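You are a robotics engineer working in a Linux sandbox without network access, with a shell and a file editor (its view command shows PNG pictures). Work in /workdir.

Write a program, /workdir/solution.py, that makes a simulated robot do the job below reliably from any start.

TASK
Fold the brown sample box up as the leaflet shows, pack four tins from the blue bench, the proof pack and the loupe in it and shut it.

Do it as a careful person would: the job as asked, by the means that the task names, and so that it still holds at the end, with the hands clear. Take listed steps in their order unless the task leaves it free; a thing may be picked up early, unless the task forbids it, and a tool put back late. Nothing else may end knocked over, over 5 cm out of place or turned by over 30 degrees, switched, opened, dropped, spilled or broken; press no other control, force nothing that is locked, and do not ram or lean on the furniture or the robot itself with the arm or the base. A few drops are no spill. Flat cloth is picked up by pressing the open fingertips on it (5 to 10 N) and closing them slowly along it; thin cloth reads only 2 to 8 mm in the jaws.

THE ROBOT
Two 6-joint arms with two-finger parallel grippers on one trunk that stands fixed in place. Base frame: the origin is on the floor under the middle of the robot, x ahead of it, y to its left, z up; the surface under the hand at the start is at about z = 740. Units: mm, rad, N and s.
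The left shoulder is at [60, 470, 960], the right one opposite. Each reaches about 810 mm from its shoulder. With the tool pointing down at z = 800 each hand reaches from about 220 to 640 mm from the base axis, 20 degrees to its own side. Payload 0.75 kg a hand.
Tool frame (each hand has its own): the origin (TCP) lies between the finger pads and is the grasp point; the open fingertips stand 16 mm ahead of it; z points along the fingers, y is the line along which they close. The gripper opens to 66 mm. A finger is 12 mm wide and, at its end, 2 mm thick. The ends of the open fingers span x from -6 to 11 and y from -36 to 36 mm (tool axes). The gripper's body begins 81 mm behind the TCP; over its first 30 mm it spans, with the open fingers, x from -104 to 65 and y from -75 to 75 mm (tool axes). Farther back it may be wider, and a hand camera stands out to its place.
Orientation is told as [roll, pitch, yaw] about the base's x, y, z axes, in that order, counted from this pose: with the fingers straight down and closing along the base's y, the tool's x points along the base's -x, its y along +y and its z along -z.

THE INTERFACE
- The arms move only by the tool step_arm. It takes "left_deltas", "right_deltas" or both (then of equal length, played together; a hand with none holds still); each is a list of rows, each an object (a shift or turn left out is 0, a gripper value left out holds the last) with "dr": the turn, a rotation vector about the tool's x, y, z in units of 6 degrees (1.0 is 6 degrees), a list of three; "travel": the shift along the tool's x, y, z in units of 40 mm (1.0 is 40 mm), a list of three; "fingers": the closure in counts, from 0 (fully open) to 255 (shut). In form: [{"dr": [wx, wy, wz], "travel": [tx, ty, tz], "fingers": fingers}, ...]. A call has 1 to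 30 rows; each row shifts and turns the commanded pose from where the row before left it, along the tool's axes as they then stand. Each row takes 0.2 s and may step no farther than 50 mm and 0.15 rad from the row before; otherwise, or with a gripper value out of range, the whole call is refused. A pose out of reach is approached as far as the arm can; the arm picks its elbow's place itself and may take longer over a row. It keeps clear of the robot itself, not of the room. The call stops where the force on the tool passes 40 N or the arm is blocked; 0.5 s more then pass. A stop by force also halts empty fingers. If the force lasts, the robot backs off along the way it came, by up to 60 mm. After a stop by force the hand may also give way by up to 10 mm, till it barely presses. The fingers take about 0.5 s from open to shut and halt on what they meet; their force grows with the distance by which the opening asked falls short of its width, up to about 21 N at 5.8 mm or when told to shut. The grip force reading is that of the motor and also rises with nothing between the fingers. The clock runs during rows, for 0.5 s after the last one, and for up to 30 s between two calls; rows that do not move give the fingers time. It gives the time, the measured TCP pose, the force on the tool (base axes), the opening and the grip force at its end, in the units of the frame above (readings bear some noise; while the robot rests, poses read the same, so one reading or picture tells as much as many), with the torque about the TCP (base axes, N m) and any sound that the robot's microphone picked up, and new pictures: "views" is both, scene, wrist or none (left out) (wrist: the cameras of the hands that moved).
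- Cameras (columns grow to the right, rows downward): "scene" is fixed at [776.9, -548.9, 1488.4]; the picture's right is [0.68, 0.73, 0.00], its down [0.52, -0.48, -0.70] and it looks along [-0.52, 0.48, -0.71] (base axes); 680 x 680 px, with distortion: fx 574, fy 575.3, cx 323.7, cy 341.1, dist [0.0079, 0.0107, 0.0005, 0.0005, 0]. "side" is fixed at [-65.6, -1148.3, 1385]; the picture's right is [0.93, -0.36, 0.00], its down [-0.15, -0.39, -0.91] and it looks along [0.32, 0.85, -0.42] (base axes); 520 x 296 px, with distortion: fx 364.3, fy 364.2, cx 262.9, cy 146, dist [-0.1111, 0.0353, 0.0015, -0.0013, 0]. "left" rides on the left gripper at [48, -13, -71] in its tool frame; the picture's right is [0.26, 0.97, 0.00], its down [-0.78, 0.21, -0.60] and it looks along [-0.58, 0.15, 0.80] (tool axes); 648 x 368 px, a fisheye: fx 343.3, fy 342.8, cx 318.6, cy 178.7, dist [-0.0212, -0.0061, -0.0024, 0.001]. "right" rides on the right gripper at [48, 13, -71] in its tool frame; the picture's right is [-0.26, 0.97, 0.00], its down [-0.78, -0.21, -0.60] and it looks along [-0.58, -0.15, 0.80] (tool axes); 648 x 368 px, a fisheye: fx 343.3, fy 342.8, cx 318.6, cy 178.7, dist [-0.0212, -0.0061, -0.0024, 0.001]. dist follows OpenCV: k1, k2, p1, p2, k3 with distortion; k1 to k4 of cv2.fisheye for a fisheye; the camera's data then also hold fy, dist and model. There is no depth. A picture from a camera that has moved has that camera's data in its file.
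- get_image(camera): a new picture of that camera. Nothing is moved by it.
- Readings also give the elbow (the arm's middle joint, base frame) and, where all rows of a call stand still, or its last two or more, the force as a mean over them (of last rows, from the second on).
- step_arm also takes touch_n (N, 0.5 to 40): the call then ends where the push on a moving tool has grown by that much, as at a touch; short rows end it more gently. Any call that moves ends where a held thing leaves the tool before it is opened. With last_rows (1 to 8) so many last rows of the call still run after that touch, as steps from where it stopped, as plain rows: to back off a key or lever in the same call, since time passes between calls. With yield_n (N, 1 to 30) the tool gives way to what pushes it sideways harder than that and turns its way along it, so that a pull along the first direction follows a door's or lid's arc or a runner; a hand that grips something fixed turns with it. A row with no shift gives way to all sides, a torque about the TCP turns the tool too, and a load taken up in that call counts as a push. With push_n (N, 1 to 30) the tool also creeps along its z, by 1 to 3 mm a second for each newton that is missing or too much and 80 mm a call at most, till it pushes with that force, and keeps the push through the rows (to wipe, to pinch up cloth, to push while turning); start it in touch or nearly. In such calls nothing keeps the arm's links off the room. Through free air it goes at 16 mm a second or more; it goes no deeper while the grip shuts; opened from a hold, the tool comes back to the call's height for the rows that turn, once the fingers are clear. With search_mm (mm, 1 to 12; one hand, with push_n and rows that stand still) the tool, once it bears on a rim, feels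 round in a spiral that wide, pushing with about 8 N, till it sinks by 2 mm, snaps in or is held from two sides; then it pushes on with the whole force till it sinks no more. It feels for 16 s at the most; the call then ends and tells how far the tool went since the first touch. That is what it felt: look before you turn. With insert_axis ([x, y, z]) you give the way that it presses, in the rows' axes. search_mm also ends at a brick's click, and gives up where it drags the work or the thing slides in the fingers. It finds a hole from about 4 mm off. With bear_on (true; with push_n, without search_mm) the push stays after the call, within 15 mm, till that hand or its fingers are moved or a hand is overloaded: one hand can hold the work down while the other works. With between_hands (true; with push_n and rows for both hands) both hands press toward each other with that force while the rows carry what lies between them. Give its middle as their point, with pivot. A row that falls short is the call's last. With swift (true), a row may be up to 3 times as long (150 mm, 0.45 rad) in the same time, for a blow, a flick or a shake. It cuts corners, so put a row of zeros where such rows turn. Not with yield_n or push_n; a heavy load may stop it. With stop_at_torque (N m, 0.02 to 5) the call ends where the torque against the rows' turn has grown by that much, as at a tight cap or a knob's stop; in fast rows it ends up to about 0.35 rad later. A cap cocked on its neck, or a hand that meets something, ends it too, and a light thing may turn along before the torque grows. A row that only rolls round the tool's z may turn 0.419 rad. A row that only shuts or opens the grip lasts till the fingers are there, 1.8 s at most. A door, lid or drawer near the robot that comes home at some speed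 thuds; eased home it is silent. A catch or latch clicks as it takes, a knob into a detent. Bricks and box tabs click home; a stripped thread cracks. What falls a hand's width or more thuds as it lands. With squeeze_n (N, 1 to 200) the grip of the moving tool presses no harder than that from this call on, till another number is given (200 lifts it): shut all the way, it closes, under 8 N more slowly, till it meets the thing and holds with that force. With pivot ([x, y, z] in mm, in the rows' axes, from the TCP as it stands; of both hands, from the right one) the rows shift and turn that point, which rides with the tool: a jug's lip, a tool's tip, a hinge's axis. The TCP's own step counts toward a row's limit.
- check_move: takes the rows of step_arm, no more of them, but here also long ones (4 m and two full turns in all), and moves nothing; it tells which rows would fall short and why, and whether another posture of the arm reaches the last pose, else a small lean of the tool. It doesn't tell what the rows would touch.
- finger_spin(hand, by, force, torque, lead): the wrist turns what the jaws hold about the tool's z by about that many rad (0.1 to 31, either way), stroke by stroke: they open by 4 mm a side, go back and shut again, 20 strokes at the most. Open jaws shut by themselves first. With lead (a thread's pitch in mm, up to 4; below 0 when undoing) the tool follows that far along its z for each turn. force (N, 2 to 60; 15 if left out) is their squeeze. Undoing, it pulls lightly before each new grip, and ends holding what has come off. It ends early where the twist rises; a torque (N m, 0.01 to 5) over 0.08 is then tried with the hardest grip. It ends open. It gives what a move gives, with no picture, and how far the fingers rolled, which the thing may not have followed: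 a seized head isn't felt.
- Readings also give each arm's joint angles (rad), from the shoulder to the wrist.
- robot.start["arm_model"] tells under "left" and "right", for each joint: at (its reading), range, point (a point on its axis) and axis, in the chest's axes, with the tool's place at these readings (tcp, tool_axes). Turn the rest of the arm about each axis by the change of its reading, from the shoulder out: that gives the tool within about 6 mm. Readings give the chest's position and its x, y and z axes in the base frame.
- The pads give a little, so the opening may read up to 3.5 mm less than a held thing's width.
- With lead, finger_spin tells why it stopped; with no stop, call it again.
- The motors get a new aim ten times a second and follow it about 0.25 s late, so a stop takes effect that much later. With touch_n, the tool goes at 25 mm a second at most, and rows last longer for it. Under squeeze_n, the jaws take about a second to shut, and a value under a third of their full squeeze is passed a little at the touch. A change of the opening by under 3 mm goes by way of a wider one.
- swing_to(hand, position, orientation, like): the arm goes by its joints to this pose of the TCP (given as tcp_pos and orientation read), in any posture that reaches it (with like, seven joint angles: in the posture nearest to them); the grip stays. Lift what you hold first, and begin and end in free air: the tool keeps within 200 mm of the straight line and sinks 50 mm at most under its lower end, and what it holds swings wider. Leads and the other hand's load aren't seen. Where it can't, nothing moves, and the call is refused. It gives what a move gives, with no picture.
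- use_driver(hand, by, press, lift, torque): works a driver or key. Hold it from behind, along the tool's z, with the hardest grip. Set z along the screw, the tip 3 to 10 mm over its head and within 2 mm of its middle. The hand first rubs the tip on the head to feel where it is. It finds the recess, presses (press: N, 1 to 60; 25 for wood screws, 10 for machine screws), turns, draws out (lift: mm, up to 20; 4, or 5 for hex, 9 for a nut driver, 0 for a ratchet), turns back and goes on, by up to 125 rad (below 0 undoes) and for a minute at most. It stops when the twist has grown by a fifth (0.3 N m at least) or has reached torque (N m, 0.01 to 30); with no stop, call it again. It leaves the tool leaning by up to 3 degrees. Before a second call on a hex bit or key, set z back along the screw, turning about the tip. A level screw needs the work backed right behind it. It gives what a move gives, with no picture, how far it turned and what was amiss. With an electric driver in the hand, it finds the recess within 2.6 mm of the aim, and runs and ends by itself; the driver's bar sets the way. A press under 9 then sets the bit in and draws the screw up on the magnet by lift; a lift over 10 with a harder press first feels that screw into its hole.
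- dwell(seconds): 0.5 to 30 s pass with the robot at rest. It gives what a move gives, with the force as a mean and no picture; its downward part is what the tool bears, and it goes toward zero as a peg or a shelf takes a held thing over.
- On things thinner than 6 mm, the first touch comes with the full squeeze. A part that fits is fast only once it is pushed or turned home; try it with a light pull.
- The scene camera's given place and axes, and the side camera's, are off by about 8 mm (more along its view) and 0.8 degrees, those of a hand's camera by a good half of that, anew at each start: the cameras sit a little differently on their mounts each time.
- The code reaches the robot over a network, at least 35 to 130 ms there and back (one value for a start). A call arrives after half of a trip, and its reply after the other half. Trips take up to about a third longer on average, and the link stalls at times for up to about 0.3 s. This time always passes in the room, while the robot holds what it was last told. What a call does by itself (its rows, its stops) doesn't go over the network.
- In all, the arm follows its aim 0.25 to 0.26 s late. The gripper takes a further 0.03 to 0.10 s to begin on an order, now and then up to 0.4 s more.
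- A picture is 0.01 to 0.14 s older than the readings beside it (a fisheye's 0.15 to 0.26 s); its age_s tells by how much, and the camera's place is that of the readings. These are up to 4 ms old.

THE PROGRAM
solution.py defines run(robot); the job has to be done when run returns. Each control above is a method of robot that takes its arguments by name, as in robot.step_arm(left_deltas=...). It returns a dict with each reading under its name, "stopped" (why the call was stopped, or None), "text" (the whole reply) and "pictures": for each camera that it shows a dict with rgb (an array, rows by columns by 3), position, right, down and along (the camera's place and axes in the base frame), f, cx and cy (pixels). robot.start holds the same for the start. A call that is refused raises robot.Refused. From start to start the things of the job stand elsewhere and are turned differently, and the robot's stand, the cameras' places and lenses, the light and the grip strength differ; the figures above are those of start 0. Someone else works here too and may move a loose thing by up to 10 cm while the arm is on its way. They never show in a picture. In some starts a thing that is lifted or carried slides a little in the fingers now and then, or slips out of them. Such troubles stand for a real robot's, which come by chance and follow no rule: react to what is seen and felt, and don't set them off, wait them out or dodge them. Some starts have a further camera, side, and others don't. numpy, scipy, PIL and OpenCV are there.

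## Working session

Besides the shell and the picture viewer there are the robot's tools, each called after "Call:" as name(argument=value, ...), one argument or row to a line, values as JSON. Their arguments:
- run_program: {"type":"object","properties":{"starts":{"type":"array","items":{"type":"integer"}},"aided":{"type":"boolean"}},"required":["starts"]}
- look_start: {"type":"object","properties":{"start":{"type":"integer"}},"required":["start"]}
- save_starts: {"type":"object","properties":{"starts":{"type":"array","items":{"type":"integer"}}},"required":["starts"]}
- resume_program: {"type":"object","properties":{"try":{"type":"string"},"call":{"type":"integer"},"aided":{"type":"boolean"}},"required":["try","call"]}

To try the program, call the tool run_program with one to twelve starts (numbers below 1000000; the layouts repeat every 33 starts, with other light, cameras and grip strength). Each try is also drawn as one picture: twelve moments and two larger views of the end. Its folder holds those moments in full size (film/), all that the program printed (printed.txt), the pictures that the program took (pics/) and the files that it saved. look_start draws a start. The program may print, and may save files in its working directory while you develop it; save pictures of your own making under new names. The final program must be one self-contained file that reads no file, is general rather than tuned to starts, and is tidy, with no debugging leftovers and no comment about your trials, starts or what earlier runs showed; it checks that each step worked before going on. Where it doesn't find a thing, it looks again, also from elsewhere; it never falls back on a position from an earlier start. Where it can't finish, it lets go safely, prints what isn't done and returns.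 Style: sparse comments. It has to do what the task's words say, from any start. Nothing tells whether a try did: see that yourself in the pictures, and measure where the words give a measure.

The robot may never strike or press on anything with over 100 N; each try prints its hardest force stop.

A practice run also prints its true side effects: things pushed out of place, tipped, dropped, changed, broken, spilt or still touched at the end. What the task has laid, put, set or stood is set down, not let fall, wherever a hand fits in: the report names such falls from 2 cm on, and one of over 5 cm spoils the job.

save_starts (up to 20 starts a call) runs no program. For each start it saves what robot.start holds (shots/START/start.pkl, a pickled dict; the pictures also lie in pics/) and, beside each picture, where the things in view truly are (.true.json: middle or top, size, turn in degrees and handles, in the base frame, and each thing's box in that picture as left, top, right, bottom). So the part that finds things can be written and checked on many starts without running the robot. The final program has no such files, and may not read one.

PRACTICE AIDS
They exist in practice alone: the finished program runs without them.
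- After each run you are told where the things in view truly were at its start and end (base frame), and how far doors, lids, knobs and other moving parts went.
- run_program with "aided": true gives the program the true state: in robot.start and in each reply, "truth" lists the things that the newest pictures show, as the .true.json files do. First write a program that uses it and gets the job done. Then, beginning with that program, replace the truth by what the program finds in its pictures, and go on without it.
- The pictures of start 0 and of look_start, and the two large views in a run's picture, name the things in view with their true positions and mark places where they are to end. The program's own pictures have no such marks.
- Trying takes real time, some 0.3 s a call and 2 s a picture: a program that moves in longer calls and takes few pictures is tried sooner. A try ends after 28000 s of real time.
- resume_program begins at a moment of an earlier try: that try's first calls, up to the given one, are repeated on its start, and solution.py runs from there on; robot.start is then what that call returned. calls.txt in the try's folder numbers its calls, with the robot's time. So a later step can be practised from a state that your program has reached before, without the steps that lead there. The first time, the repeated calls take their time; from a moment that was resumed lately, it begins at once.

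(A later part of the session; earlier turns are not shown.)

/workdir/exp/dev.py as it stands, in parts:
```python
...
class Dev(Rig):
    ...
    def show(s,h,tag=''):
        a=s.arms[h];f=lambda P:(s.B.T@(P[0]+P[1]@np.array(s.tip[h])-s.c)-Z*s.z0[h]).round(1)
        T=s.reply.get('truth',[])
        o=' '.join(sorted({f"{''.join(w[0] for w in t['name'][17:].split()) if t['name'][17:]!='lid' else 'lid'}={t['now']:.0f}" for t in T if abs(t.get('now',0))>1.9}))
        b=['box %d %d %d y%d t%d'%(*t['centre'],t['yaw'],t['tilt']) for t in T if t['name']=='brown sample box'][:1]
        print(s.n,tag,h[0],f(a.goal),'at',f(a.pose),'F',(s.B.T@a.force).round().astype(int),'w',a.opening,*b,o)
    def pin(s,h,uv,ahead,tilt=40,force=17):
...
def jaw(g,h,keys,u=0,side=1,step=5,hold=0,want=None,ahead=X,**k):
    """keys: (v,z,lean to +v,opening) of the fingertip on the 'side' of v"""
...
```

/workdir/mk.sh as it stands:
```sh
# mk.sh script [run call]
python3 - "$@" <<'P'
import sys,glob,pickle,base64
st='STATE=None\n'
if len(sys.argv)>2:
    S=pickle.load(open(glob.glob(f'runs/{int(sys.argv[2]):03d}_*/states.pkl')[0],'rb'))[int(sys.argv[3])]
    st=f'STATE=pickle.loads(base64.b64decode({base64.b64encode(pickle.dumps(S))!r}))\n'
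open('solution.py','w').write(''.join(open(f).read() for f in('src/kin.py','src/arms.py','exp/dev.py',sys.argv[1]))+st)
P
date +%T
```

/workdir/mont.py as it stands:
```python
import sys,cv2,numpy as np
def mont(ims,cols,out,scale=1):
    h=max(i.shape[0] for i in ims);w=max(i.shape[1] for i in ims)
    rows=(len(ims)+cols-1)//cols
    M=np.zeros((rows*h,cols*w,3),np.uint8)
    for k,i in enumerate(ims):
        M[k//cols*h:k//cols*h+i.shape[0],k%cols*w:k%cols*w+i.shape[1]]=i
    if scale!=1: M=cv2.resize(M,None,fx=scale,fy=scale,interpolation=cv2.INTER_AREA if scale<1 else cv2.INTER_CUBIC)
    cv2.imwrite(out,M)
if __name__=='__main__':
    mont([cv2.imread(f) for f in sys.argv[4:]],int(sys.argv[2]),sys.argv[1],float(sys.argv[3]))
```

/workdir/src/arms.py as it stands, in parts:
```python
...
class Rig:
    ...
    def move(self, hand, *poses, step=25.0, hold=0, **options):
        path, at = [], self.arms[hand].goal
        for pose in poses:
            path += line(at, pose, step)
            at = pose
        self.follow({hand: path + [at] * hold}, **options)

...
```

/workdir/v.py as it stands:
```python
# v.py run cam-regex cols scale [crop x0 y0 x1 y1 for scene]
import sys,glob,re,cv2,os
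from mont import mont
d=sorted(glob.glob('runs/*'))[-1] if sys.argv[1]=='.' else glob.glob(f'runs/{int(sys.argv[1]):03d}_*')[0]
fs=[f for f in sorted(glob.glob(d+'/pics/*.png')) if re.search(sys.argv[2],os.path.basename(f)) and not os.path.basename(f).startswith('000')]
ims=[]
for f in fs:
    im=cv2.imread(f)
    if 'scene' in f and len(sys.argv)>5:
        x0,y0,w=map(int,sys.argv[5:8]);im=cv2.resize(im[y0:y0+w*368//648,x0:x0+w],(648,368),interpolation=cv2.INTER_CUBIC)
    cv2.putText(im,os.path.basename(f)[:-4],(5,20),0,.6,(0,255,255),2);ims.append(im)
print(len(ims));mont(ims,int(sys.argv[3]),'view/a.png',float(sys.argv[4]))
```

```bash
cd /workdir && head -16 runs/025*/printed.txt; python3 v.py . 'right|scene' 4 0.6 220 320 240
```

```text
21 60 r [114.4 -30.   32.8] at [115.7 -33.2  33.7] F [20  8 -4] w 66.0 box 407 -74 741 y-4 t0 rs=55
23 top r [ 67.  -30.   21.1] at [ 68.8 -30.6  23.9] F [15  7  1] w 66.0 box 407 -74 741 y-4 t0 rs=135
24 10 r [ 67.  -30.   21.1] at [ 67.5 -30.9  22.6] F [16  6  4] w 66.0 box 407 -74 741 y-4 t0 rbe=-8 rfe=-8 rs=139
25 16 r [ 67.  -30.   21.1] at [ 65.5 -31.1  20.8] F [11  1  9] w 66.0 box 407 -74 741 y-4 t0 rbe=-18 rfe=-18 rs=143
27 rest r [108.4 -30.   79.6] at [106.7 -30.6  75.7] F [ 1  0 -7] w 66.0 box 406 -75 741 y-4 t0 rbe=-15 rfe=-15 rs=88
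40 60 r [-114.4  -30.    32.8] at [-121.8  -30.2   27.8] F [-14 -10   3] w 66.0 box 415 -73 741 y-2 t0 ls=42 rbe=-15 rs=88
42 top r [-67.  -30.   21.1] at [-68.9 -28.6  20.8] F [-9 -5 10] w 66.0 box 415 -72 741 y-2 t0 ls=135 rbe=-15 rs=88
43 10 r [-67.  -30.   21.1] at [-67.1 -28.6  19.1] F [-8 -1 14] w 66.0 box 415 -72 741 y-2 t0 lbe=-9 lfe=-9 ls=139 rbe=-15 rs=88
45 rest r [-108.4  -30.    79.6] at [-108.8  -30.    76.8] F [ 0  1 -8] w 66.0 box 416 -72 741 y-2 t0 ls=84 rbe=-15 rs=88
48 ear r [-57.1 -65.2  10. ] at [-57.5 -67.6   7.1] F [-7 -8  2] w 66.0 box 416 -72 741 y-2 t0 lfe=113 ls=82 rbe=-15 rs=88
49 rest r [ -63.1 -112.1   70. ] at [ -62.6 -111.6   69. ] F [ 1  2 -7] w 66.0 box 416 -72 741 y-2 t0 lfe=56 rbe=-15 rs=88
52 ear r [ 57.1 -65.2  10. ] at [ 56.4 -68.9   6.4] F [-11  -8   2] w 66.0 box 416 -72 741 y-2 t0 rbe=-15 rfe=110 rs=89
53 rest r [  63.1 -112.1   70. ] at [  62.2 -112.6   67.1] F [ 1  1 -8] w 66.0 box 416 -72 741 y-2 t0 rbe=-15 rfe=55 rs=83
72 60 r [ -10.  -124.2   75.3] at [ -11.5 -119.9   74.1] F [-7 -9  1] w 66.0 box 418 -73 741 y-1 t0 fw=54 iw=10 lfe=73 rbe=-15 rfe=75 wt=12
73 top r [-10.  -84.4  85.6] at [-11.4 -83.9  83.2] F [ -9 -11   2] w 66.0 box 418 -73 741 y-1 t0 fw=82 iw=7 lfe=86 rbe=-15 rfe=87 wt=9
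74  r [ -0. -85.  42.] at [  0.7 -85.1  41.6] F [-7 -9  3] w 10.5 box 418 -73 741 y-1 t0 fw=86 lfe=88 rbe=-15 rfe=88 wt=2
8
```

View /workdir/view/a.png

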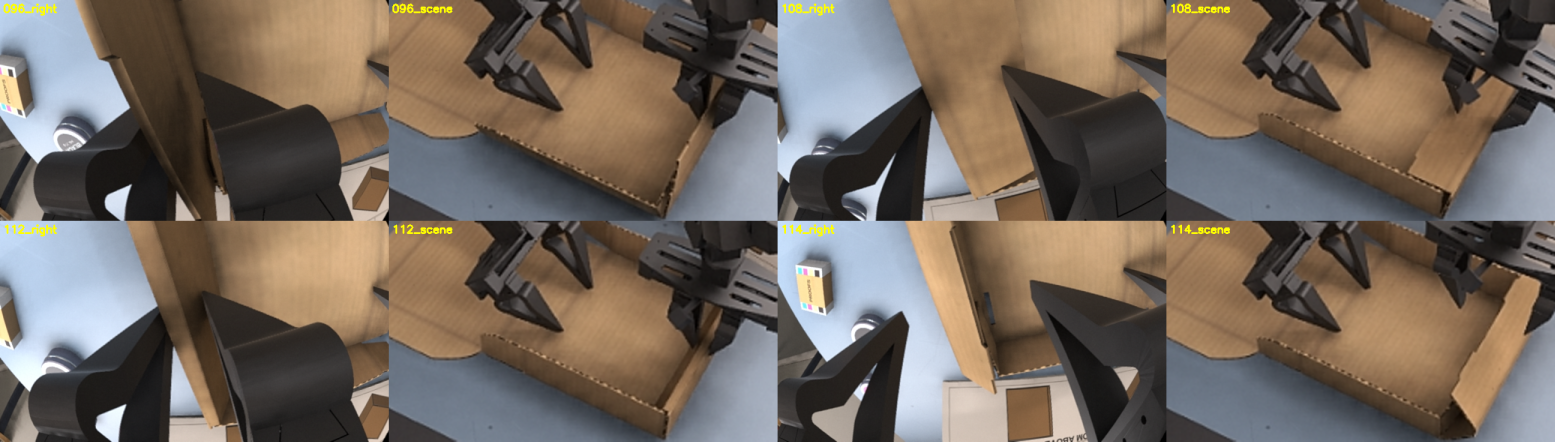

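```bash
cd /workdir
sed -i "s/'w',a.opening,/'w',a.opening,s.reply[h+'_grasp_force'],/" exp/dev.py
cat > exp/e14.py <<'E'
def script(g):
    h='right'
    for key in((-85,79,-15,66),(-53,72,-15,66),(-43,60,-15,66),(-40,46,-15,66),(-41,36,-8,43),(-46,26,-4,38),(-54,18,0,30),(-62,13,0,21),(-72,11,0,11)):
        jaw(g,h,[key]);g.show(h)
    g.move(h,opening=0,hold=3,views='both');g.show(h)
    g.move(h,opening=40,hold=3);g.show(h)
    jaw(g,h,[(-50,90,0,66)],step=15,views='both');g.show(h)
E
sh mk.sh exp/e14.py 25 79
```

```text
22:42:03
```

Call:
resume_program(
  try="025_start24",
  call=79,
  aided=true,
)

```text
start 24: the program ran to its end; ended at 185 s after 12 calls; force stops 0; side effects: ink box is still touched; picture: runs/026_start24/film.png
truly, at the start (base frame, mm): brown sample box middle [358.0, -62.0, 741.0], turned -2.0 degrees; tin middle [462.0, -279.0, 749.0], turned -76.0 degrees; brown sample box inside top [358.0, -60.0, 743.0], turned -2.0 degrees; tin middle [549.0, -331.0, 749.0], turned 8.0 degrees; tin middle [270.0, 390.0, 749.0], turned 169.0 degrees; tin middle [610.0, 250.0, 749.0], turned -110.0 degrees; proof pack middle [386.0, -320.0, 749.0], turned 150.0 degrees; loupe middle [537.0, 337.0, 749.0], turned 175.0 degrees; brown sample box inner wall middle [353.0, -217.0, 741.0], turned to 0.0 degrees (shut 90.0, open 0.0); brown sample box wall top middle [354.0, -192.0, 741.0], turned to -0.0 degrees (shut 90.0, open 0.0); brown sample box front wall middle [355.0, -166.0, 741.0], turned to -0.0 degrees (shut 90.0, open 0.0); brown sample box lid middle [363.0, 141.0, 741.0], turned to 0.0 degrees (shut 90.0, open 0.0); brown sample box left lid wing middle [254.0, 147.0, 741.0], turned to 0.0 degrees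 (shut 90.0, open 0.0); brown sample box back wall middle [360.0, 42.0, 741.0], turned to -0.0 degrees (shut 90.0, open 0.0); brown sample box right front ear middle [474.0, -172.0, 741.0], turned to -0.0 degrees (shut 90.0, open 0.0); brown sample box left back ear middle [242.0, 45.0, 741.0], turned to 0.0 degrees (shut 90.0, open 0.0)
truly, at the end (base frame, mm): brown sample box middle [418.0, -74.0, 741.0], turned -1.0 degrees; tin middle [462.0, -280.0, 749.0], turned -76.0 degrees; brown sample box inside top [419.0, -72.0, 743.0], turned -1.0 degrees; tin middle [549.0, -331.0, 749.0], turned 8.0 degrees; tin middle [270.0, 390.0, 749.0], turned 169.0 degrees; tin middle [610.0, 250.0, 749.0], turned -110.0 degrees; proof pack middle [386.0, -320.0, 749.0], turned 150.0 degrees; loupe middle [537.0, 337.0, 749.0], turned 175.0 degrees; brown sample box back wall middle [421.0, 31.0, 742.0], turned to 0.5 degrees (shut 90.0, open 0.0); brown sample box inner wall middle [416.0, -166.0, 795.0], turned to 39.8 degrees (shut 90.0, open 0.0); brown sample box wall top middle [416.0, -185.0, 778.0], turned to 55.6 degrees (shut 90.0, open 0.0); brown sample box front wall middle [416.0, -170.0, 758.0], turned to 47.5 degrees (shut 90.0, open 0.0); brown sample box left back ear middle [322.0, 32.0, 764.0], turned to -0.4 degrees (shut 90.0, open 0.0); brown sample box right front ear middle [486.0, -157.0, 766.0], turned to 83.4 degrees (shut 90.0, open 0.0); brown sample box left front ear middle [345.0, -155.0, 767.0], turned to 80.6 degrees (shut 90.0, open 0.0); brown sample box right back ear middle [525.0, 27.0, 763.0], turned to -14.8 degrees (shut 90.0, open 0.0)
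truly, parts that move: brown sample box inner wall turns from 90 (shut) to 0 (open) degrees: 0 at the start, 0 to 76.8 on the way, 39.8 at the end; brown sample box wall top turns from 90 (shut) to 0 (open) degrees: -0 at the start, -0.1 to 97.6 on the way, 55.6 at the end; brown sample box front wall turns from 90 (shut) to 0 (open) degrees: -0 at the start, -0 to 90.6 on the way, 47.5 at the end; brown sample box lid turns from 90 (shut) to 0 (open) degrees: 0 at the start, -0.5 to 0 on the way, -0.5 at the end; brown sample box left lid wing turns from 90 (shut) to 0 (open) degrees: 0 at the start, 0 to 0 on the way, 0 at the end; brown sample box back wall turns from 90 (shut) to 0 (open) degrees: -0 at the start, -0 to 0.5 on the way, 0.5 at the end; brown sample box right front ear turns from 90 (shut) to 0 (open) degrees: -0 at the start, -32.5 to 109.7 on the way, 83.4 at the end; brown sample box left back ear turns from 90 (shut) to 0 (open) degrees: 0 at the start, -14.9 to 1.2 on the way, -0.4 at the end
80  r [ -0. -85.  79.] at [  0.7 -89.1  75.3] F [-8 -7  2] w 66.0 0.0 box 418 -73 741 y-1 t0 fw=55 iw=2 lfe=73 rbe=-15 rfe=75 wt=62
81  r [  0. -53.  72.] at [  1.2 -58.   69.1] F [-10  -8   2] w 65.6 0.0 box 418 -73 741 y-1 t0 fw=77 iw=4 lfe=97 rbe=-15 rfe=95 wt=66
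82  r [ -0. -43.  60.] at [  1.4 -45.2  60. ] F [-8 -7  7] w 66.0 0.1 box 418 -73 741 y-1 t0 fw=87 iw=6 lfe=109 rbe=-15 rfe=105 wt=70
83  r [  0. -40.  46.] at [  1.4 -40.   46.8] F [-5 -5  7] w 66.0 0.0 box 418 -73 741 y-1 t0 fw=91 iw=8 lfe=101 rbe=-15 rfe=96 wt=84
84  r [ -0. -41.  36.] at [  1.8 -41.9  37.1] F [-9 -8  5] w 42.8 0.0 box 418 -73 741 y-1 t0 fw=88 iw=11 lfe=90 rbe=-15 rfe=90 wt=97
85  r [ -0. -46.  26.] at [  2.2 -45.7  28.4] F [-8 -7  8] w 38.1 0.7 box 418 -73 741 y-1 t0 fw=88 iw=25 lfe=90 rbe=-15 rfe=90 wt=98
86  r [ -0. -54.  18.] at [  1.3 -55.8  18.2] F [3 4 1] w 28.6 5.2 box 418 -73 741 y-1 t0 fw=89 iw=53 lfe=90 rbe=-15 rfe=90 wt=96
87  r [ -0. -62.  13.] at [  1.3 -60.9  16. ] F [1 2 9] w 21.8 3.6 box 418 -73 741 y-1 t0 fw=89 iw=60 lfe=90 rbe=-15 rfe=90 wt=98
88  r [ -0. -72.  11.] at [  0.9 -67.4  15.8] F [ 9 10 -1] w 18.7 30.9 box 418 -73 741 y-1 t0 fw=88 iw=73 lfe=90 rbe=-15 rfe=90 wt=89
89  r [ -0. -72.  11.] at [  0.8 -67.8  15.7] F [ 9  8 -1] w 18.0 32.1 box 418 -73 741 y-1 t0 fw=88 iw=77 lfe=90 rbe=-15 rfe=90 wt=86
90  r [ -0. -72.  11.] at [  0.4 -67.   16. ] F [-2  0  0] w 39.8 0.2 box 418 -74 741 y-1 t0 fw=87 iw=64 lfe=89 rbe=-15 rfe=89 wt=83
91  r [ -0. -50.  90.] at [ -0.7 -50.7  86.8] F [ 1  0 -7] w 65.6 0.0 box 418 -74 741 y-1 t0 fw=48 iw=40 lfe=81 rbe=-15 rfe=83 wt=56
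```

```bash
cd /workdir && ls && wc -l src/*.py exp/*.py
```

```text
exp
mk.sh
mock.py
mont.py
pics
runs
shots
solution.py
src
start0
util.py
v.py
view
  147 src/arms.py
   82 src/kin.py
   36 exp/bot0.py
   96 exp/dev.py
   37 exp/e10.py
    4 exp/e11.py
   18 exp/e12.py
   19 exp/e13.py
    7 exp/e14.py
   24 exp/e2.py
   16 exp/e3.py
   24 exp/e4.py
   17 exp/e5.py
   19 exp/e6.py
   18 exp/e7.py
   19 exp/e8.py
   29 exp/e9.py
   65 exp/fit0.py
   27 exp/fit1.py
   23 exp/fit2.py
   19 exp/id.py
   21 exp/id2.py
   21 exp/id3.py
  788 total
```

```bash
cd /workdir && cat src/kin.py src/arms.py exp/dev.py mk.sh
```

```text
import re

import numpy as np
import cv2
from scipy.optimize import least_squares
from scipy.spatial.transform import Rotation as Rot

HANDS = ('left', 'right')
SIGN = {'left': -1.0, 'right': 1.0}
DOWN = np.diag([-1.0, 1.0, -1.0])
X, Y, Z = np.eye(3)
UPPER, BEND, FORE, PALM = 305.9, 0.1965, 300.0, 199.8
Q_LOW = np.array([-3.05, -1.81, 0.04, -3.05, -1.83, -3.05])
Q_HIGH = np.array([3.05, 1.22, 3.10, 3.05, 2.19, 3.05])


def unit(v):
    v = np.asarray(v, float)
    return v / (np.linalg.norm(v, axis=-1, keepdims=True) + 1e-12)


def rot(vec):
    return cv2.Rodrigues(np.asarray(vec, float))[0]


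def rotvec(m):
    return Rot.from_matrix(m).as_rotvec()


def wrap(a):
    return (a + np.pi) % (2 * np.pi) - np.pi


def shoulder(hand):
    return np.array([60.0, -470.0 * SIGN[hand], 960.0])


def chain(hand, q):
    """TCP position and axes, and each joint's point and axis."""
    s = SIGN[hand]
    o = shoulder(hand)
    a = rot(Z * s * q[0])
    elbow = o + a @ rot(Y * (q[1] + BEND)) @ Z * UPPER
    b = a @ rot(Y * (q[1] + q[2]))
    wrist = elbow + b @ Z * FORE
    c = b @ rot(Z * s * q[3])
    d = c @ rot(Y * q[4])
    points = np.array([o, o, elbow, wrist, wrist, wrist])
    axes = np.array([Z * s, a @ Y, a @ Y, b @ Z * s, c @ Y, d @ Z * s])
    return wrist + d @ Z * PALM, d @ rot(Z * s * q[5]), points, axes


def inverse(hand, p, R, near=None):
    """Joint angles for a TCP pose, or None where it is out of reach."""
    s = SIGN[hand]
    w = p - R[:, 2] * PALM - shoulder(hand)
    r, dist = np.hypot(w[0], w[1]), np.linalg.norm(w)
    c = (dist ** 2 - UPPER ** 2 - FORE ** 2) / (2 * UPPER * FORE)
    if abs(c) >= 1:
        return None
    turn, knee = np.arctan2(w[1], w[0]), np.arccos(c)
    lean = np.arctan2(r, w[2]) - np.arctan2(FORE * np.sin(knee), UPPER + FORE * c)
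    m = (rot(Z * turn) @ rot(Y * (lean + knee))).T @ R
    roll, spin = np.arctan2(m[1, 2], m[0, 2]), np.arctan2(m[2, 1], -m[2, 0])
    q = np.array([s * turn, lean - BEND, knee + BEND, s * roll, np.arccos(np.clip(m[2, 2], -1, 1)), s * spin])
    if near is not None:
        flipped = np.r_[q[:3], wrap(q[3] + np.pi), -q[4], wrap(q[5] + np.pi)]
        if np.abs(flipped - near).sum() < np.abs(q - near).sum():
            return flipped
    return q


def gravity(hand, q):
    """Rough torque of the arm's own weight about each joint, N m."""
    p, R, points, axes = chain(hand, q)
    o, elbow, wrist = points[0], points[2], points[3]
    masses = ((1, 0.8, o + 0.68 * (elbow - o)), (2, 0.75, elbow + 0.63 * (wrist - elbow)),
              (5, 0.95, p + R @ [-8.0, 0.0, -110.0]))
    torque = np.zeros(6)
    for joint, kg, at in masses:
        torque[:joint + 1] += np.sum(np.cross(at - points, -Z * kg * 0.00981) * axes, 1)[:joint + 1]
    return torque


STIFFNESS = np.array([43.0, 230, 230, 78, 45, 10])
SAG = np.array([0, 2.0, 2.5, 6, 10, 0]) / 1000
LAG = np.array([2.4, 3.4, 6.2, 3.7, 2.7, 2.5]) / 1000
LAG_BY_LOAD = np.array([0, 1.35, 0, 0, 0, 0]) / 1000
TIP = np.array([2.5, 0.0, 16.0])


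class Trouble(Exception):
    pass


def blend(a, b, t):
    return a[0] + (b[0] - a[0]) * t, a[1] @ rot(rotvec(a[1].T @ b[1]) * t)


def line(a, b, step=25.0, turn=0.11):
    n = int(max(1, np.ceil(np.linalg.norm(b[0] - a[0]) / step),
                np.ceil(np.linalg.norm(rotvec(a[1].T @ b[1])) / turn)))
    return [blend(a, b, (i + 1) / n) for i in range(n)]


class Arm:
    """One arm: 'aim' is what its motors were told, 'goal' the true pose that is meant."""

    def __init__(self, name, reply):
        self.name = name
        self.offset = np.zeros(6)
        self.mount = np.zeros(6)
        self.read(reply)
        self.asked = self.opening
        self.halted()
        self.rest()

    def halted(self):
        q = inverse(self.name, *self.seen, near=self.q)
        self.aim = chain(self.name, q - SAG * gravity(self.name, q))[:2]
        self.push, self.stale = np.zeros(3), True

    def read(self, reply):
        self.seen = (np.array(reply[self.name + '_tcp_pos']),
                     Rot.from_euler('xyz', reply[self.name + '_orientation']).as_matrix() @ DOWN)
        self.q = np.delete(reply[self.name + '_joint angles'], 2)
        self.opening = reply[self.name + '_opening']
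        self.force = np.array(reply[self.name + '_ft_force'])

    def rest(self):
        self.goal, self.q_goal = self.pose, self.q + self.offset
        self.lead, self.trim, self.push, self.want = np.zeros(6), np.zeros(3), np.zeros(3), np.zeros(3)

    @property
    def pose(self):
        p, R = chain(self.name, self.q + self.offset)[:2]
        return p + self.seen[0] - chain(self.name, self.q)[0], R

    @property
    def side_force(self):
        """The push across the fingers, told by how far the wrist's joints give way."""
        q = inverse(self.name, *self.seen, near=self.q)
        give = inverse(self.name, *self.aim, near=q) - q + SAG * gravity(self.name, q) - self.lead * LAG
        p, R, points, axes = chain(self.name, q)
        levers = np.cross(axes, p + R @ TIP - points)[3:5] / 1000
        return np.linalg.lstsq(np.vstack([levers, R[:, 2]]), np.r_[(STIFFNESS * give)[3:5], 0], rcond=0.03)[0]

    def row(self, pose, opening=None):
        change = self.want - self.push
        self.push = self.push + change * min(1, 3 / (np.linalg.norm(change) + 1e-9))
        q = inverse(self.name, pose[0] + self.trim, pose[1], near=self.q_goal)
        if q is None or (q < Q_LOW).any() or (q > Q_HIGH).any():
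            raise Trouble(f'a pose is out of the {self.name} arm\'s reach')
        load = gravity(self.name, q)
        lag = LAG + LAG_BY_LOAD * np.abs(load)
        self.lead = np.clip(self.lead + (q - self.q_goal) / 0.002, -1, 1)
        points, axes = chain(self.name, q)[2:]
        torque = np.cross(axes, pose[0] + pose[1] @ TIP - points) @ self.push / 1000
        p, R = chain(self.name, q - self.offset + self.lead * lag - SAG * load + torque / STIFFNESS)[:2]
        row = {'travel': (self.aim[1].T @ (p - self.aim[0]) / 40).tolist(),
               'dr': (rotvec(self.aim[1].T @ R) / np.radians(6)).tolist()}
        if opening is not None and abs(opening - self.asked) > 3.2:
            self.asked = opening
            row['fingers'] = float(np.clip(255 * (1 - opening / 66), 0, 255))
        self.aim, self.goal, self.q_goal, self.stale = (p, R), pose, q, False
        return row


class Rig:
    def __init__(self, robot):
        self.robot = robot
        self.arms = {h: Arm(h, robot.start) for h in HANDS}
        self.reply = robot.start

    def take(self, reply):
        self.reply = reply
        for arm in self.arms.values():
            arm.read(reply)

    def follow(self, paths, opening=None, views=None, **options):
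        """Play one pose a row for each hand named."""
        count = max(len(path) for path in paths.values())
        openings = opening if isinstance(opening, list) else [opening] * count
        first = 0
        while first < count:
            span = range(first, min(count, first + 30))
            rows = {}
            for hand, arm in self.arms.items():
                if hand in paths:
                    rows[hand + '_deltas'] = [arm.row(paths[hand][min(i, len(paths[hand]) - 1)], openings[i])
                                              for i in span]
                elif arm.stale or not np.allclose(arm.push, arm.want):
                    rows[hand + '_deltas'] = [arm.row(arm.goal) for _ in span]
            if views and span[-1] == count - 1:
                rows['views'] = views
            self.take(self.robot.step_arm(**rows, **options))
            stop = self.reply['stopped']
            short = [str(v) for k, v in self.reply.items() if 'out of reach' in k]
            if stop:
                for arm in self.arms.values():
                    arm.halted()
            if stop and 'left the tool' in stop:
                print('(left the tool)')
                first = min(first + int(re.search(r'row (\d+)', stop)[1]), count - 1)
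            elif stop or short:
                raise Trouble(stop or short[0])
            else:
                first += len(span)

    def move(self, hand, *poses, step=25.0, hold=0, **options):
        path, at = [], self.arms[hand].goal
        for pose in poses:
            path += line(at, pose, step)
            at = pose
        self.follow({hand: path + [at] * hold}, **options)

    def settle(self, hand, within=1.2):
        arm = self.arms[hand]
        for _ in range(3):
            miss = arm.goal[0] - arm.pose[0]
            if np.linalg.norm(miss) < within:
                return
            arm.trim = np.clip(arm.trim + 0.8 * miss, -8, 8)
            self.move(hand, hold=1)

    def press(self, hand, force, **options):
        arm = self.arms[hand]
        arm.want = np.array(force, float)
        self.move(hand, hold=1 + int(np.linalg.norm(arm.want - arm.push) / 3), **options)
import pickle,copy,base64,zlib,traceback
np.set_printoptions(suppress=True,linewidth=170)
def aimv(z,y):
    z=unit(z);y=unit(np.array(y,float)-z*(np.array(y)@z));return np.c_[np.cross(y,z),y,z]
def tool(ahead,tilt=0,out=None,lean=0):
    """fingers down, camera looking along 'ahead', tilted that way; leaning over to 'out'"""
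    ahead=unit(ahead);R=np.c_[-ahead,np.cross(Z,ahead),-Z]
    R=rot(np.cross(ahead,Z)*np.radians(tilt))@R
    return R if out is None else rot(np.cross(Z,unit(out))*np.radians(lean))@R
class Dev(Rig):
    def __init__(s,robot):
        Rig.__init__(s,robot);s.n=0;s.states={};s.ang={};s.tip={h:TIP for h in HANDS};s.z0={'left':1.2,'right':2.2}
        s.arms['left'].offset=np.radians([.64,-.21,.42,1.5,-2.36,1.61]);s.arms['right'].offset=np.radians([.12,-.15,-.3,.54,.68,-1.57])
        for a in s.arms.values(): a.rest()
        if STATE: s.__dict__.update({k:v for k,v in STATE.items() if k!='arms'});[s.arms[h].__dict__.update(STATE['arms'][h]) for h in HANDS]
        else: s.locate()
    def locate(s):
        for t in s.reply['truth']:
            if t['name']=='brown sample box': s.c=np.r_[t['centre'][:2],740.];s.B=rot(Z*np.radians(t['yaw']));return
        print('no box in truth')
    def take(s,reply):
        Rig.take(s,reply);s.n+=1
        s.states[s.n]=copy.deepcopy({**{k:v for k,v in s.__dict__.items() if k not in('robot','reply','states','arms')},'arms':{h:a.__dict__ for h,a in s.arms.items()}})
        snd=[v for k,v in s.reply.items() if 'sound' in k or 'heard' in k]
        if snd: print(s.n,'SOUND',snd)
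    def P(s,h,p,R):
        R=s.B@R;return s.c+Z*s.z0[h]+s.B@np.array(p,float)-R@np.array(s.tip[h]),R
    def to(s,h,R,*ps,want=None,**k):
        if want is not None: s.arms[h].want=s.B@np.array(want,float)
        s.move(h,*[s.P(h,p,R) for p in ps],**k)
    def wait(s,t):
        while t>0: s.take(s.robot.dwell(seconds=min(t,30)));t-=30
    def look(s,views='both'):
        s.follow({h:[s.arms[h].goal] for h in HANDS},views=views)
    def show(s,h,tag=''):
        a=s.arms[h];f=lambda P:(s.B.T@(P[0]+P[1]@np.array(s.tip[h])-s.c)-Z*s.z0[h]).round(1)
        T=s.reply.get('truth',[])
        o=' '.join(sorted({f"{''.join(w[0] for w in t['name'][17:].split()) if t['name'][17:]!='lid' else 'lid'}={t['now']:.0f}" for t in T if abs(t.get('now',0))>1.9}))
        b=['box %d %d %d y%d t%d'%(*t['centre'],t['yaw'],t['tilt']) for t in T if t['name']=='brown sample box'][:1]
        print(s.n,tag,h[0],f(a.goal),'at',f(a.pose),'F',(s.B.T@a.force).round().astype(int),'w',a.opening,s.reply[h+'_grasp_force'],*b,o)
    def pin(s,h,uv,ahead,tilt=40,force=17):
        R=tool(ahead,tilt);s.tip[h]=np.array([8,0,16.])
        s.to(h,R,[*uv,75],opening=66);s.to(h,R,[*uv,14],step=12)
        s.to(h,R,[*uv,2.8],step=4);s.press(h,[0,0,-force])
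    def unpin(s,h,up=70):
        s.press(h,[0,0,0]);p,R=s.arms[h].goal;s.move(h,(p+Z*up,R))
    def drag(s,h,d):
        a=s.arms[h];f=a.want.copy();d=np.r_[d,0.]
        s.press(h,unit(d)*3-Z*8);s.move(h,(a.goal[0]+d,a.goal[1]),step=6,hold=1);s.press(h,f);s.locate()
    def flap(s,h,at,out,length,ahead,tilt=25,top=140,hold=0,push=5,lift=2,release=True,hard=()):
        at=np.r_[at,1.4];out=np.array(out,float);R=tool(ahead,tilt,out,10)
        s.tip[h]=np.array([2.5+6*np.sign(tilt),33*np.sign(R[:,1]@out),16])
        e=at*[1,1,0]+out*length
        s.to(h,R,e+out*7+Z*75,opening=66);s.to(h,R,e+out*7+Z*12,step=12)
        s.to(h,R,e+out*7,step=4,want=-4*Z,hold=1)
        s.to(h,R,e,step=3,want=-2*Z-push*out,hold=1);s.to(h,R,want=-push*out,hold=1)
        s.to(h,R,e+Z*7,step=3,hold=1)
        s.to(h,R,e+Z*6+out*2,step=3,want=0*Z,hold=1)
        s.to(h,R,e+out*2,step=3,want=-4*Z,hold=1)
        s.to(h,R,e-out,step=3,want=-3*Z-push*out,hold=1)
        s.to(h,R,want=-1*Z-push*out,hold=1);s.to(h,R,want=1*Z-push*out,hold=1)
        arc=lambda th,r,off=0:at+r*(out*np.cos(np.radians(th))+Z*np.sin(np.radians(th)))
        s.to(h,R,*[arc(t,length-2)-Z for t in(10,20,30)],step=4,want=lift*Z-push*out)
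        s.to(h,R,arc(45,length-4),arc(60,length-8),step=5,want=-push*.8*out);s.show(h,60)
        r=length-9
        if top>100:
            s.to(h,R,arc(80,r),arc(100,r),step=6,want=-3.5*out)
            s.to(h,R,arc(120,r),arc(top,r),step=6,want=-2.5*out-2.5*Z,hold=1);s.show(h,'top')
            for f in hard: s.to(h,R,want=-(.4*out+.92*Z)*f,hold=4);s.show(h,f)
        else:
            s.to(h,R,arc(75,r),arc(top,r),step=6,want=-1.5*out,hold=1);s.show(h,'top')
        s.wait(hold)
        if release:
            s.to(h,R,arc(110,r),arc(80,r),arc(70,r)+Z*45,step=10,want=0*Z);s.show(h,'rest');s.locate()
        return R
    def ear(s,h,su,sv,top=108,hold=0):
        out=np.array([su*.5,sv*.87,0]);R=tool(np.cross(out,Z)*sv,0,out,22);s.tip[h]=np.array([2.5,33*np.sign(R[:,1]@out),16])
        pt=lambda th,r=44,z=10:np.array([su*(97-r*np.sin(np.radians(th))),sv*(78.2+r*np.cos(np.radians(th))),z])
        s.to(h,R,pt(-32,50,70),opening=66);s.to(h,R,pt(-32,50,16),step=15)
        s.to(h,R,pt(0),pt(25),pt(50),pt(75),pt(top,42),step=6,hold=1);s.show(h,'ear')
        s.wait(hold)
        s.to(h,R,pt(80,44),pt(50,48,15),pt(45,48,70),step=12);s.show(h,'rest')
def jaw(g,h,keys,u=0,side=1,step=5,hold=0,want=None,ahead=X,**k):
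    """keys: (v,z,lean to +v,opening) of the fingertip on the 'side' of v"""
    a=g.arms[h];path=[];ws=[];at=a.goal;w0=a.asked
    if want is not None: a.want=g.B@np.array(want,float)
    for v,z,lean,w in keys:
        R=tool(ahead,0,Y,lean);g.tip[h]=np.array([2.5,side*w/2*np.sign(R[1,1]),16])
        to=g.P(h,[u,v,z],R);seg=line(at,to,step,.08)
        path+=seg;ws+=list(np.linspace(w0,w,len(seg)+1)[1:]);at,w0=to,w
    g.follow({h:path+[at]*hold},opening=ws+[w0]*hold,**k)
def run(robot):
    g=Dev(robot)
    try: script(g)
    except Exception as e: print('EXC',repr(e)[:300],[f.lineno for f in traceback.extract_tb(e.__traceback__)]);g.show('left');g.show('right');assert not type(robot).__name__=='Mock',traceback.format_exc()
    if not type(robot).__name__=='Mock': pickle.dump(g.states,open('states.pkl','wb'))
# mk.sh script [run call]
python3 - "$@" <<'P'
import sys,glob,pickle,base64
st='STATE=None\n'
if len(sys.argv)>2:
    S=pickle.load(open(glob.glob(f'runs/{int(sys.argv[2]):03d}_*/states.pkl')[0],'rb'))[int(sys.argv[3])]
    st=f'STATE=pickle.loads(base64.b64decode({base64.b64encode(pickle.dumps(S))!r}))\n'
open('solution.py','w').write(''.join(open(f).read() for f in('src/kin.py','src/arms.py','exp/dev.py',sys.argv[1]))+st)
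P
date +%T
```

```bash
cd /workdir && cat exp/e13.py exp/e14.py exp/e11.py; cat v.py util.py; ls runs; ls start0/pics
```

```text
def script(g):
    h='right';g.locate()
    g.flap('right',[96.3,-30],[1,0,0],44.3,[0,1,0],hold=12,top=146,hard=(10,16))
    g.flap('right',[-96.3,-30],[-1,0,0],44.3,[0,1,0],hold=12,top=146,hard=(10,))
    g.ear('right',-1,-1);g.ear('right',1,-1);g.locate()
    g.unpin('left',30);g.pin('left',[0,68],[0,-1,0],45)
    R=g.flap(h,[-10,-81.5],[0,-1,0],93.3,[1,0,0],tilt=0,top=88,push=4,lift=1,release=False);g.locate()
    jaw(g,h,[(-85,60,-5,40),(-85,42,0,10)],side=-1,hold=1,views='both');g.show(h)
    pt=lambda th,r=40:(-81.5-r*np.cos(np.radians(th))+1.4*np.sin(np.radians(th)),1.4+r*np.sin(np.radians(th))+1.4*np.cos(np.radians(th)))
    jaw(g,h,[(*pt(th),l,10) for th,l in((70,10),(45,20),(15,30))],want=[0,-2,-2]);g.show(h)
    g.wait(5)
    jaw(g,h,[(*pt(45),10,10)],want=[0,0,0]);g.show(h)
    jaw(g,h,[(-95,70,5,30),(-95,105,0,30)],step=10);g.show(h,'rest')
    jaw(g,h,[(-125,105,-15,66),(-125,70,-15,66)],step=12);g.show(h)
    for key in((-85,76,-15,66),(-56,70,-15,66),(-47,58,-15,66),(-46,46,-15,66),(-47,42,-10,37),(-54,30,-5,31),(-62,22,0,22),(-72,18,0,11)):
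        jaw(g,h,[key],views='both' if key[3] in(37,) else None);g.show(h)
    g.move(h,opening=0,hold=3,views='both');g.show(h)
    g.move(h,opening=40,hold=3);g.show(h)
    jaw(g,h,[(-50,90,0,66)],step=15,views='both');g.show(h)
def script(g):
    h='right'
    for key in((-85,79,-15,66),(-53,72,-15,66),(-43,60,-15,66),(-40,46,-15,66),(-41,36,-8,43),(-46,26,-4,38),(-54,18,0,30),(-62,13,0,21),(-72,11,0,11)):
        jaw(g,h,[key]);g.show(h)
    g.move(h,opening=0,hold=3,views='both');g.show(h)
    g.move(h,opening=40,hold=3);g.show(h)
    jaw(g,h,[(-50,90,0,66)],step=15,views='both');g.show(h)
def script(g):
    g.flap('right',[-96.3,-40],[-1,0,0],44.3,[0,1,0],hold=5,top=146)
    g.ear('right',-1,-1,10);g.ear('right',1,-1,5)
    g.look();g.show('right')
# v.py run cam-regex cols scale [crop x0 y0 x1 y1 for scene]
import sys,glob,re,cv2,os
from mont import mont
d=sorted(glob.glob('runs/*'))[-1] if sys.argv[1]=='.' else glob.glob(f'runs/{int(sys.argv[1]):03d}_*')[0]
fs=[f for f in sorted(glob.glob(d+'/pics/*.png')) if re.search(sys.argv[2],os.path.basename(f)) and not os.path.basename(f).startswith('000')]
ims=[]
for f in fs:
    im=cv2.imread(f)
    if 'scene' in f and len(sys.argv)>5:
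        x0,y0,w=map(int,sys.argv[5:8]);im=cv2.resize(im[y0:y0+w*368//648,x0:x0+w],(648,368),interpolation=cv2.INTER_CUBIC)
    cv2.putText(im,os.path.basename(f)[:-4],(5,20),0,.6,(0,255,255),2);ims.append(im)
print(len(ims));mont(ims,int(sys.argv[3]),'view/a.png',float(sys.argv[4]))
import numpy as np,cv2,json,glob,pickle
def load(s): return pickle.load(open(f'shots/{s}/start.pkl','rb'))
def truth(s):
    T={}
    for f in glob.glob(f'shots/{s}/pics/*.true.json'):
        for t in json.load(open(f))['things']:
            T[(t['name'],tuple(t.get('centre',t.get('top'))))]=t
    return list(T.values())
def project(p,P):
    P=np.asarray(P,float)-p['position']
    x=P@np.asarray(p['right']);y=P@np.asarray(p['down']);z=P@np.asarray(p['along'])
    k=p['dist']
    if p['model']=='fisheye':
        r=np.hypot(x,y)+1e-9;t=np.arctan2(r,z);t2=t*t
        s=t*(1+t2*(k[0]+t2*(k[1]+t2*(k[2]+t2*k[3]))))/r
        a,b=x*s,y*s
    else:
        z=np.maximum(z,1e-3);x=x/z;y=y/z;r2=x*x+y*y
        s=1+r2*(k[0]+r2*(k[1]+r2*k[4]))
        a=x*s+2*k[2]*x*y+k[3]*(r2+2*x*x);b=y*s+k[2]*(r2+2*y*y)+2*k[3]*x*y
    return np.stack([p['f']*a+p['cx'],p['fy']*b+p['cy']],-1)
003_start0
004_start24
005_start24
006_start24
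006_start8
007_start24
008_start24
009_start24
010_start24
011_start24
012_start24
013_start24
014_start24
015_start24
016_start24
017_start24
018_start24
019_start24
020_start24
021_start24
022_start24
023_start24
024_start24
025_start24
026_start24
000_left.json
000_left.png
000_right.json
000_right.png
000_scene.json
000_scene.png
000_side.json
000_side.png
```

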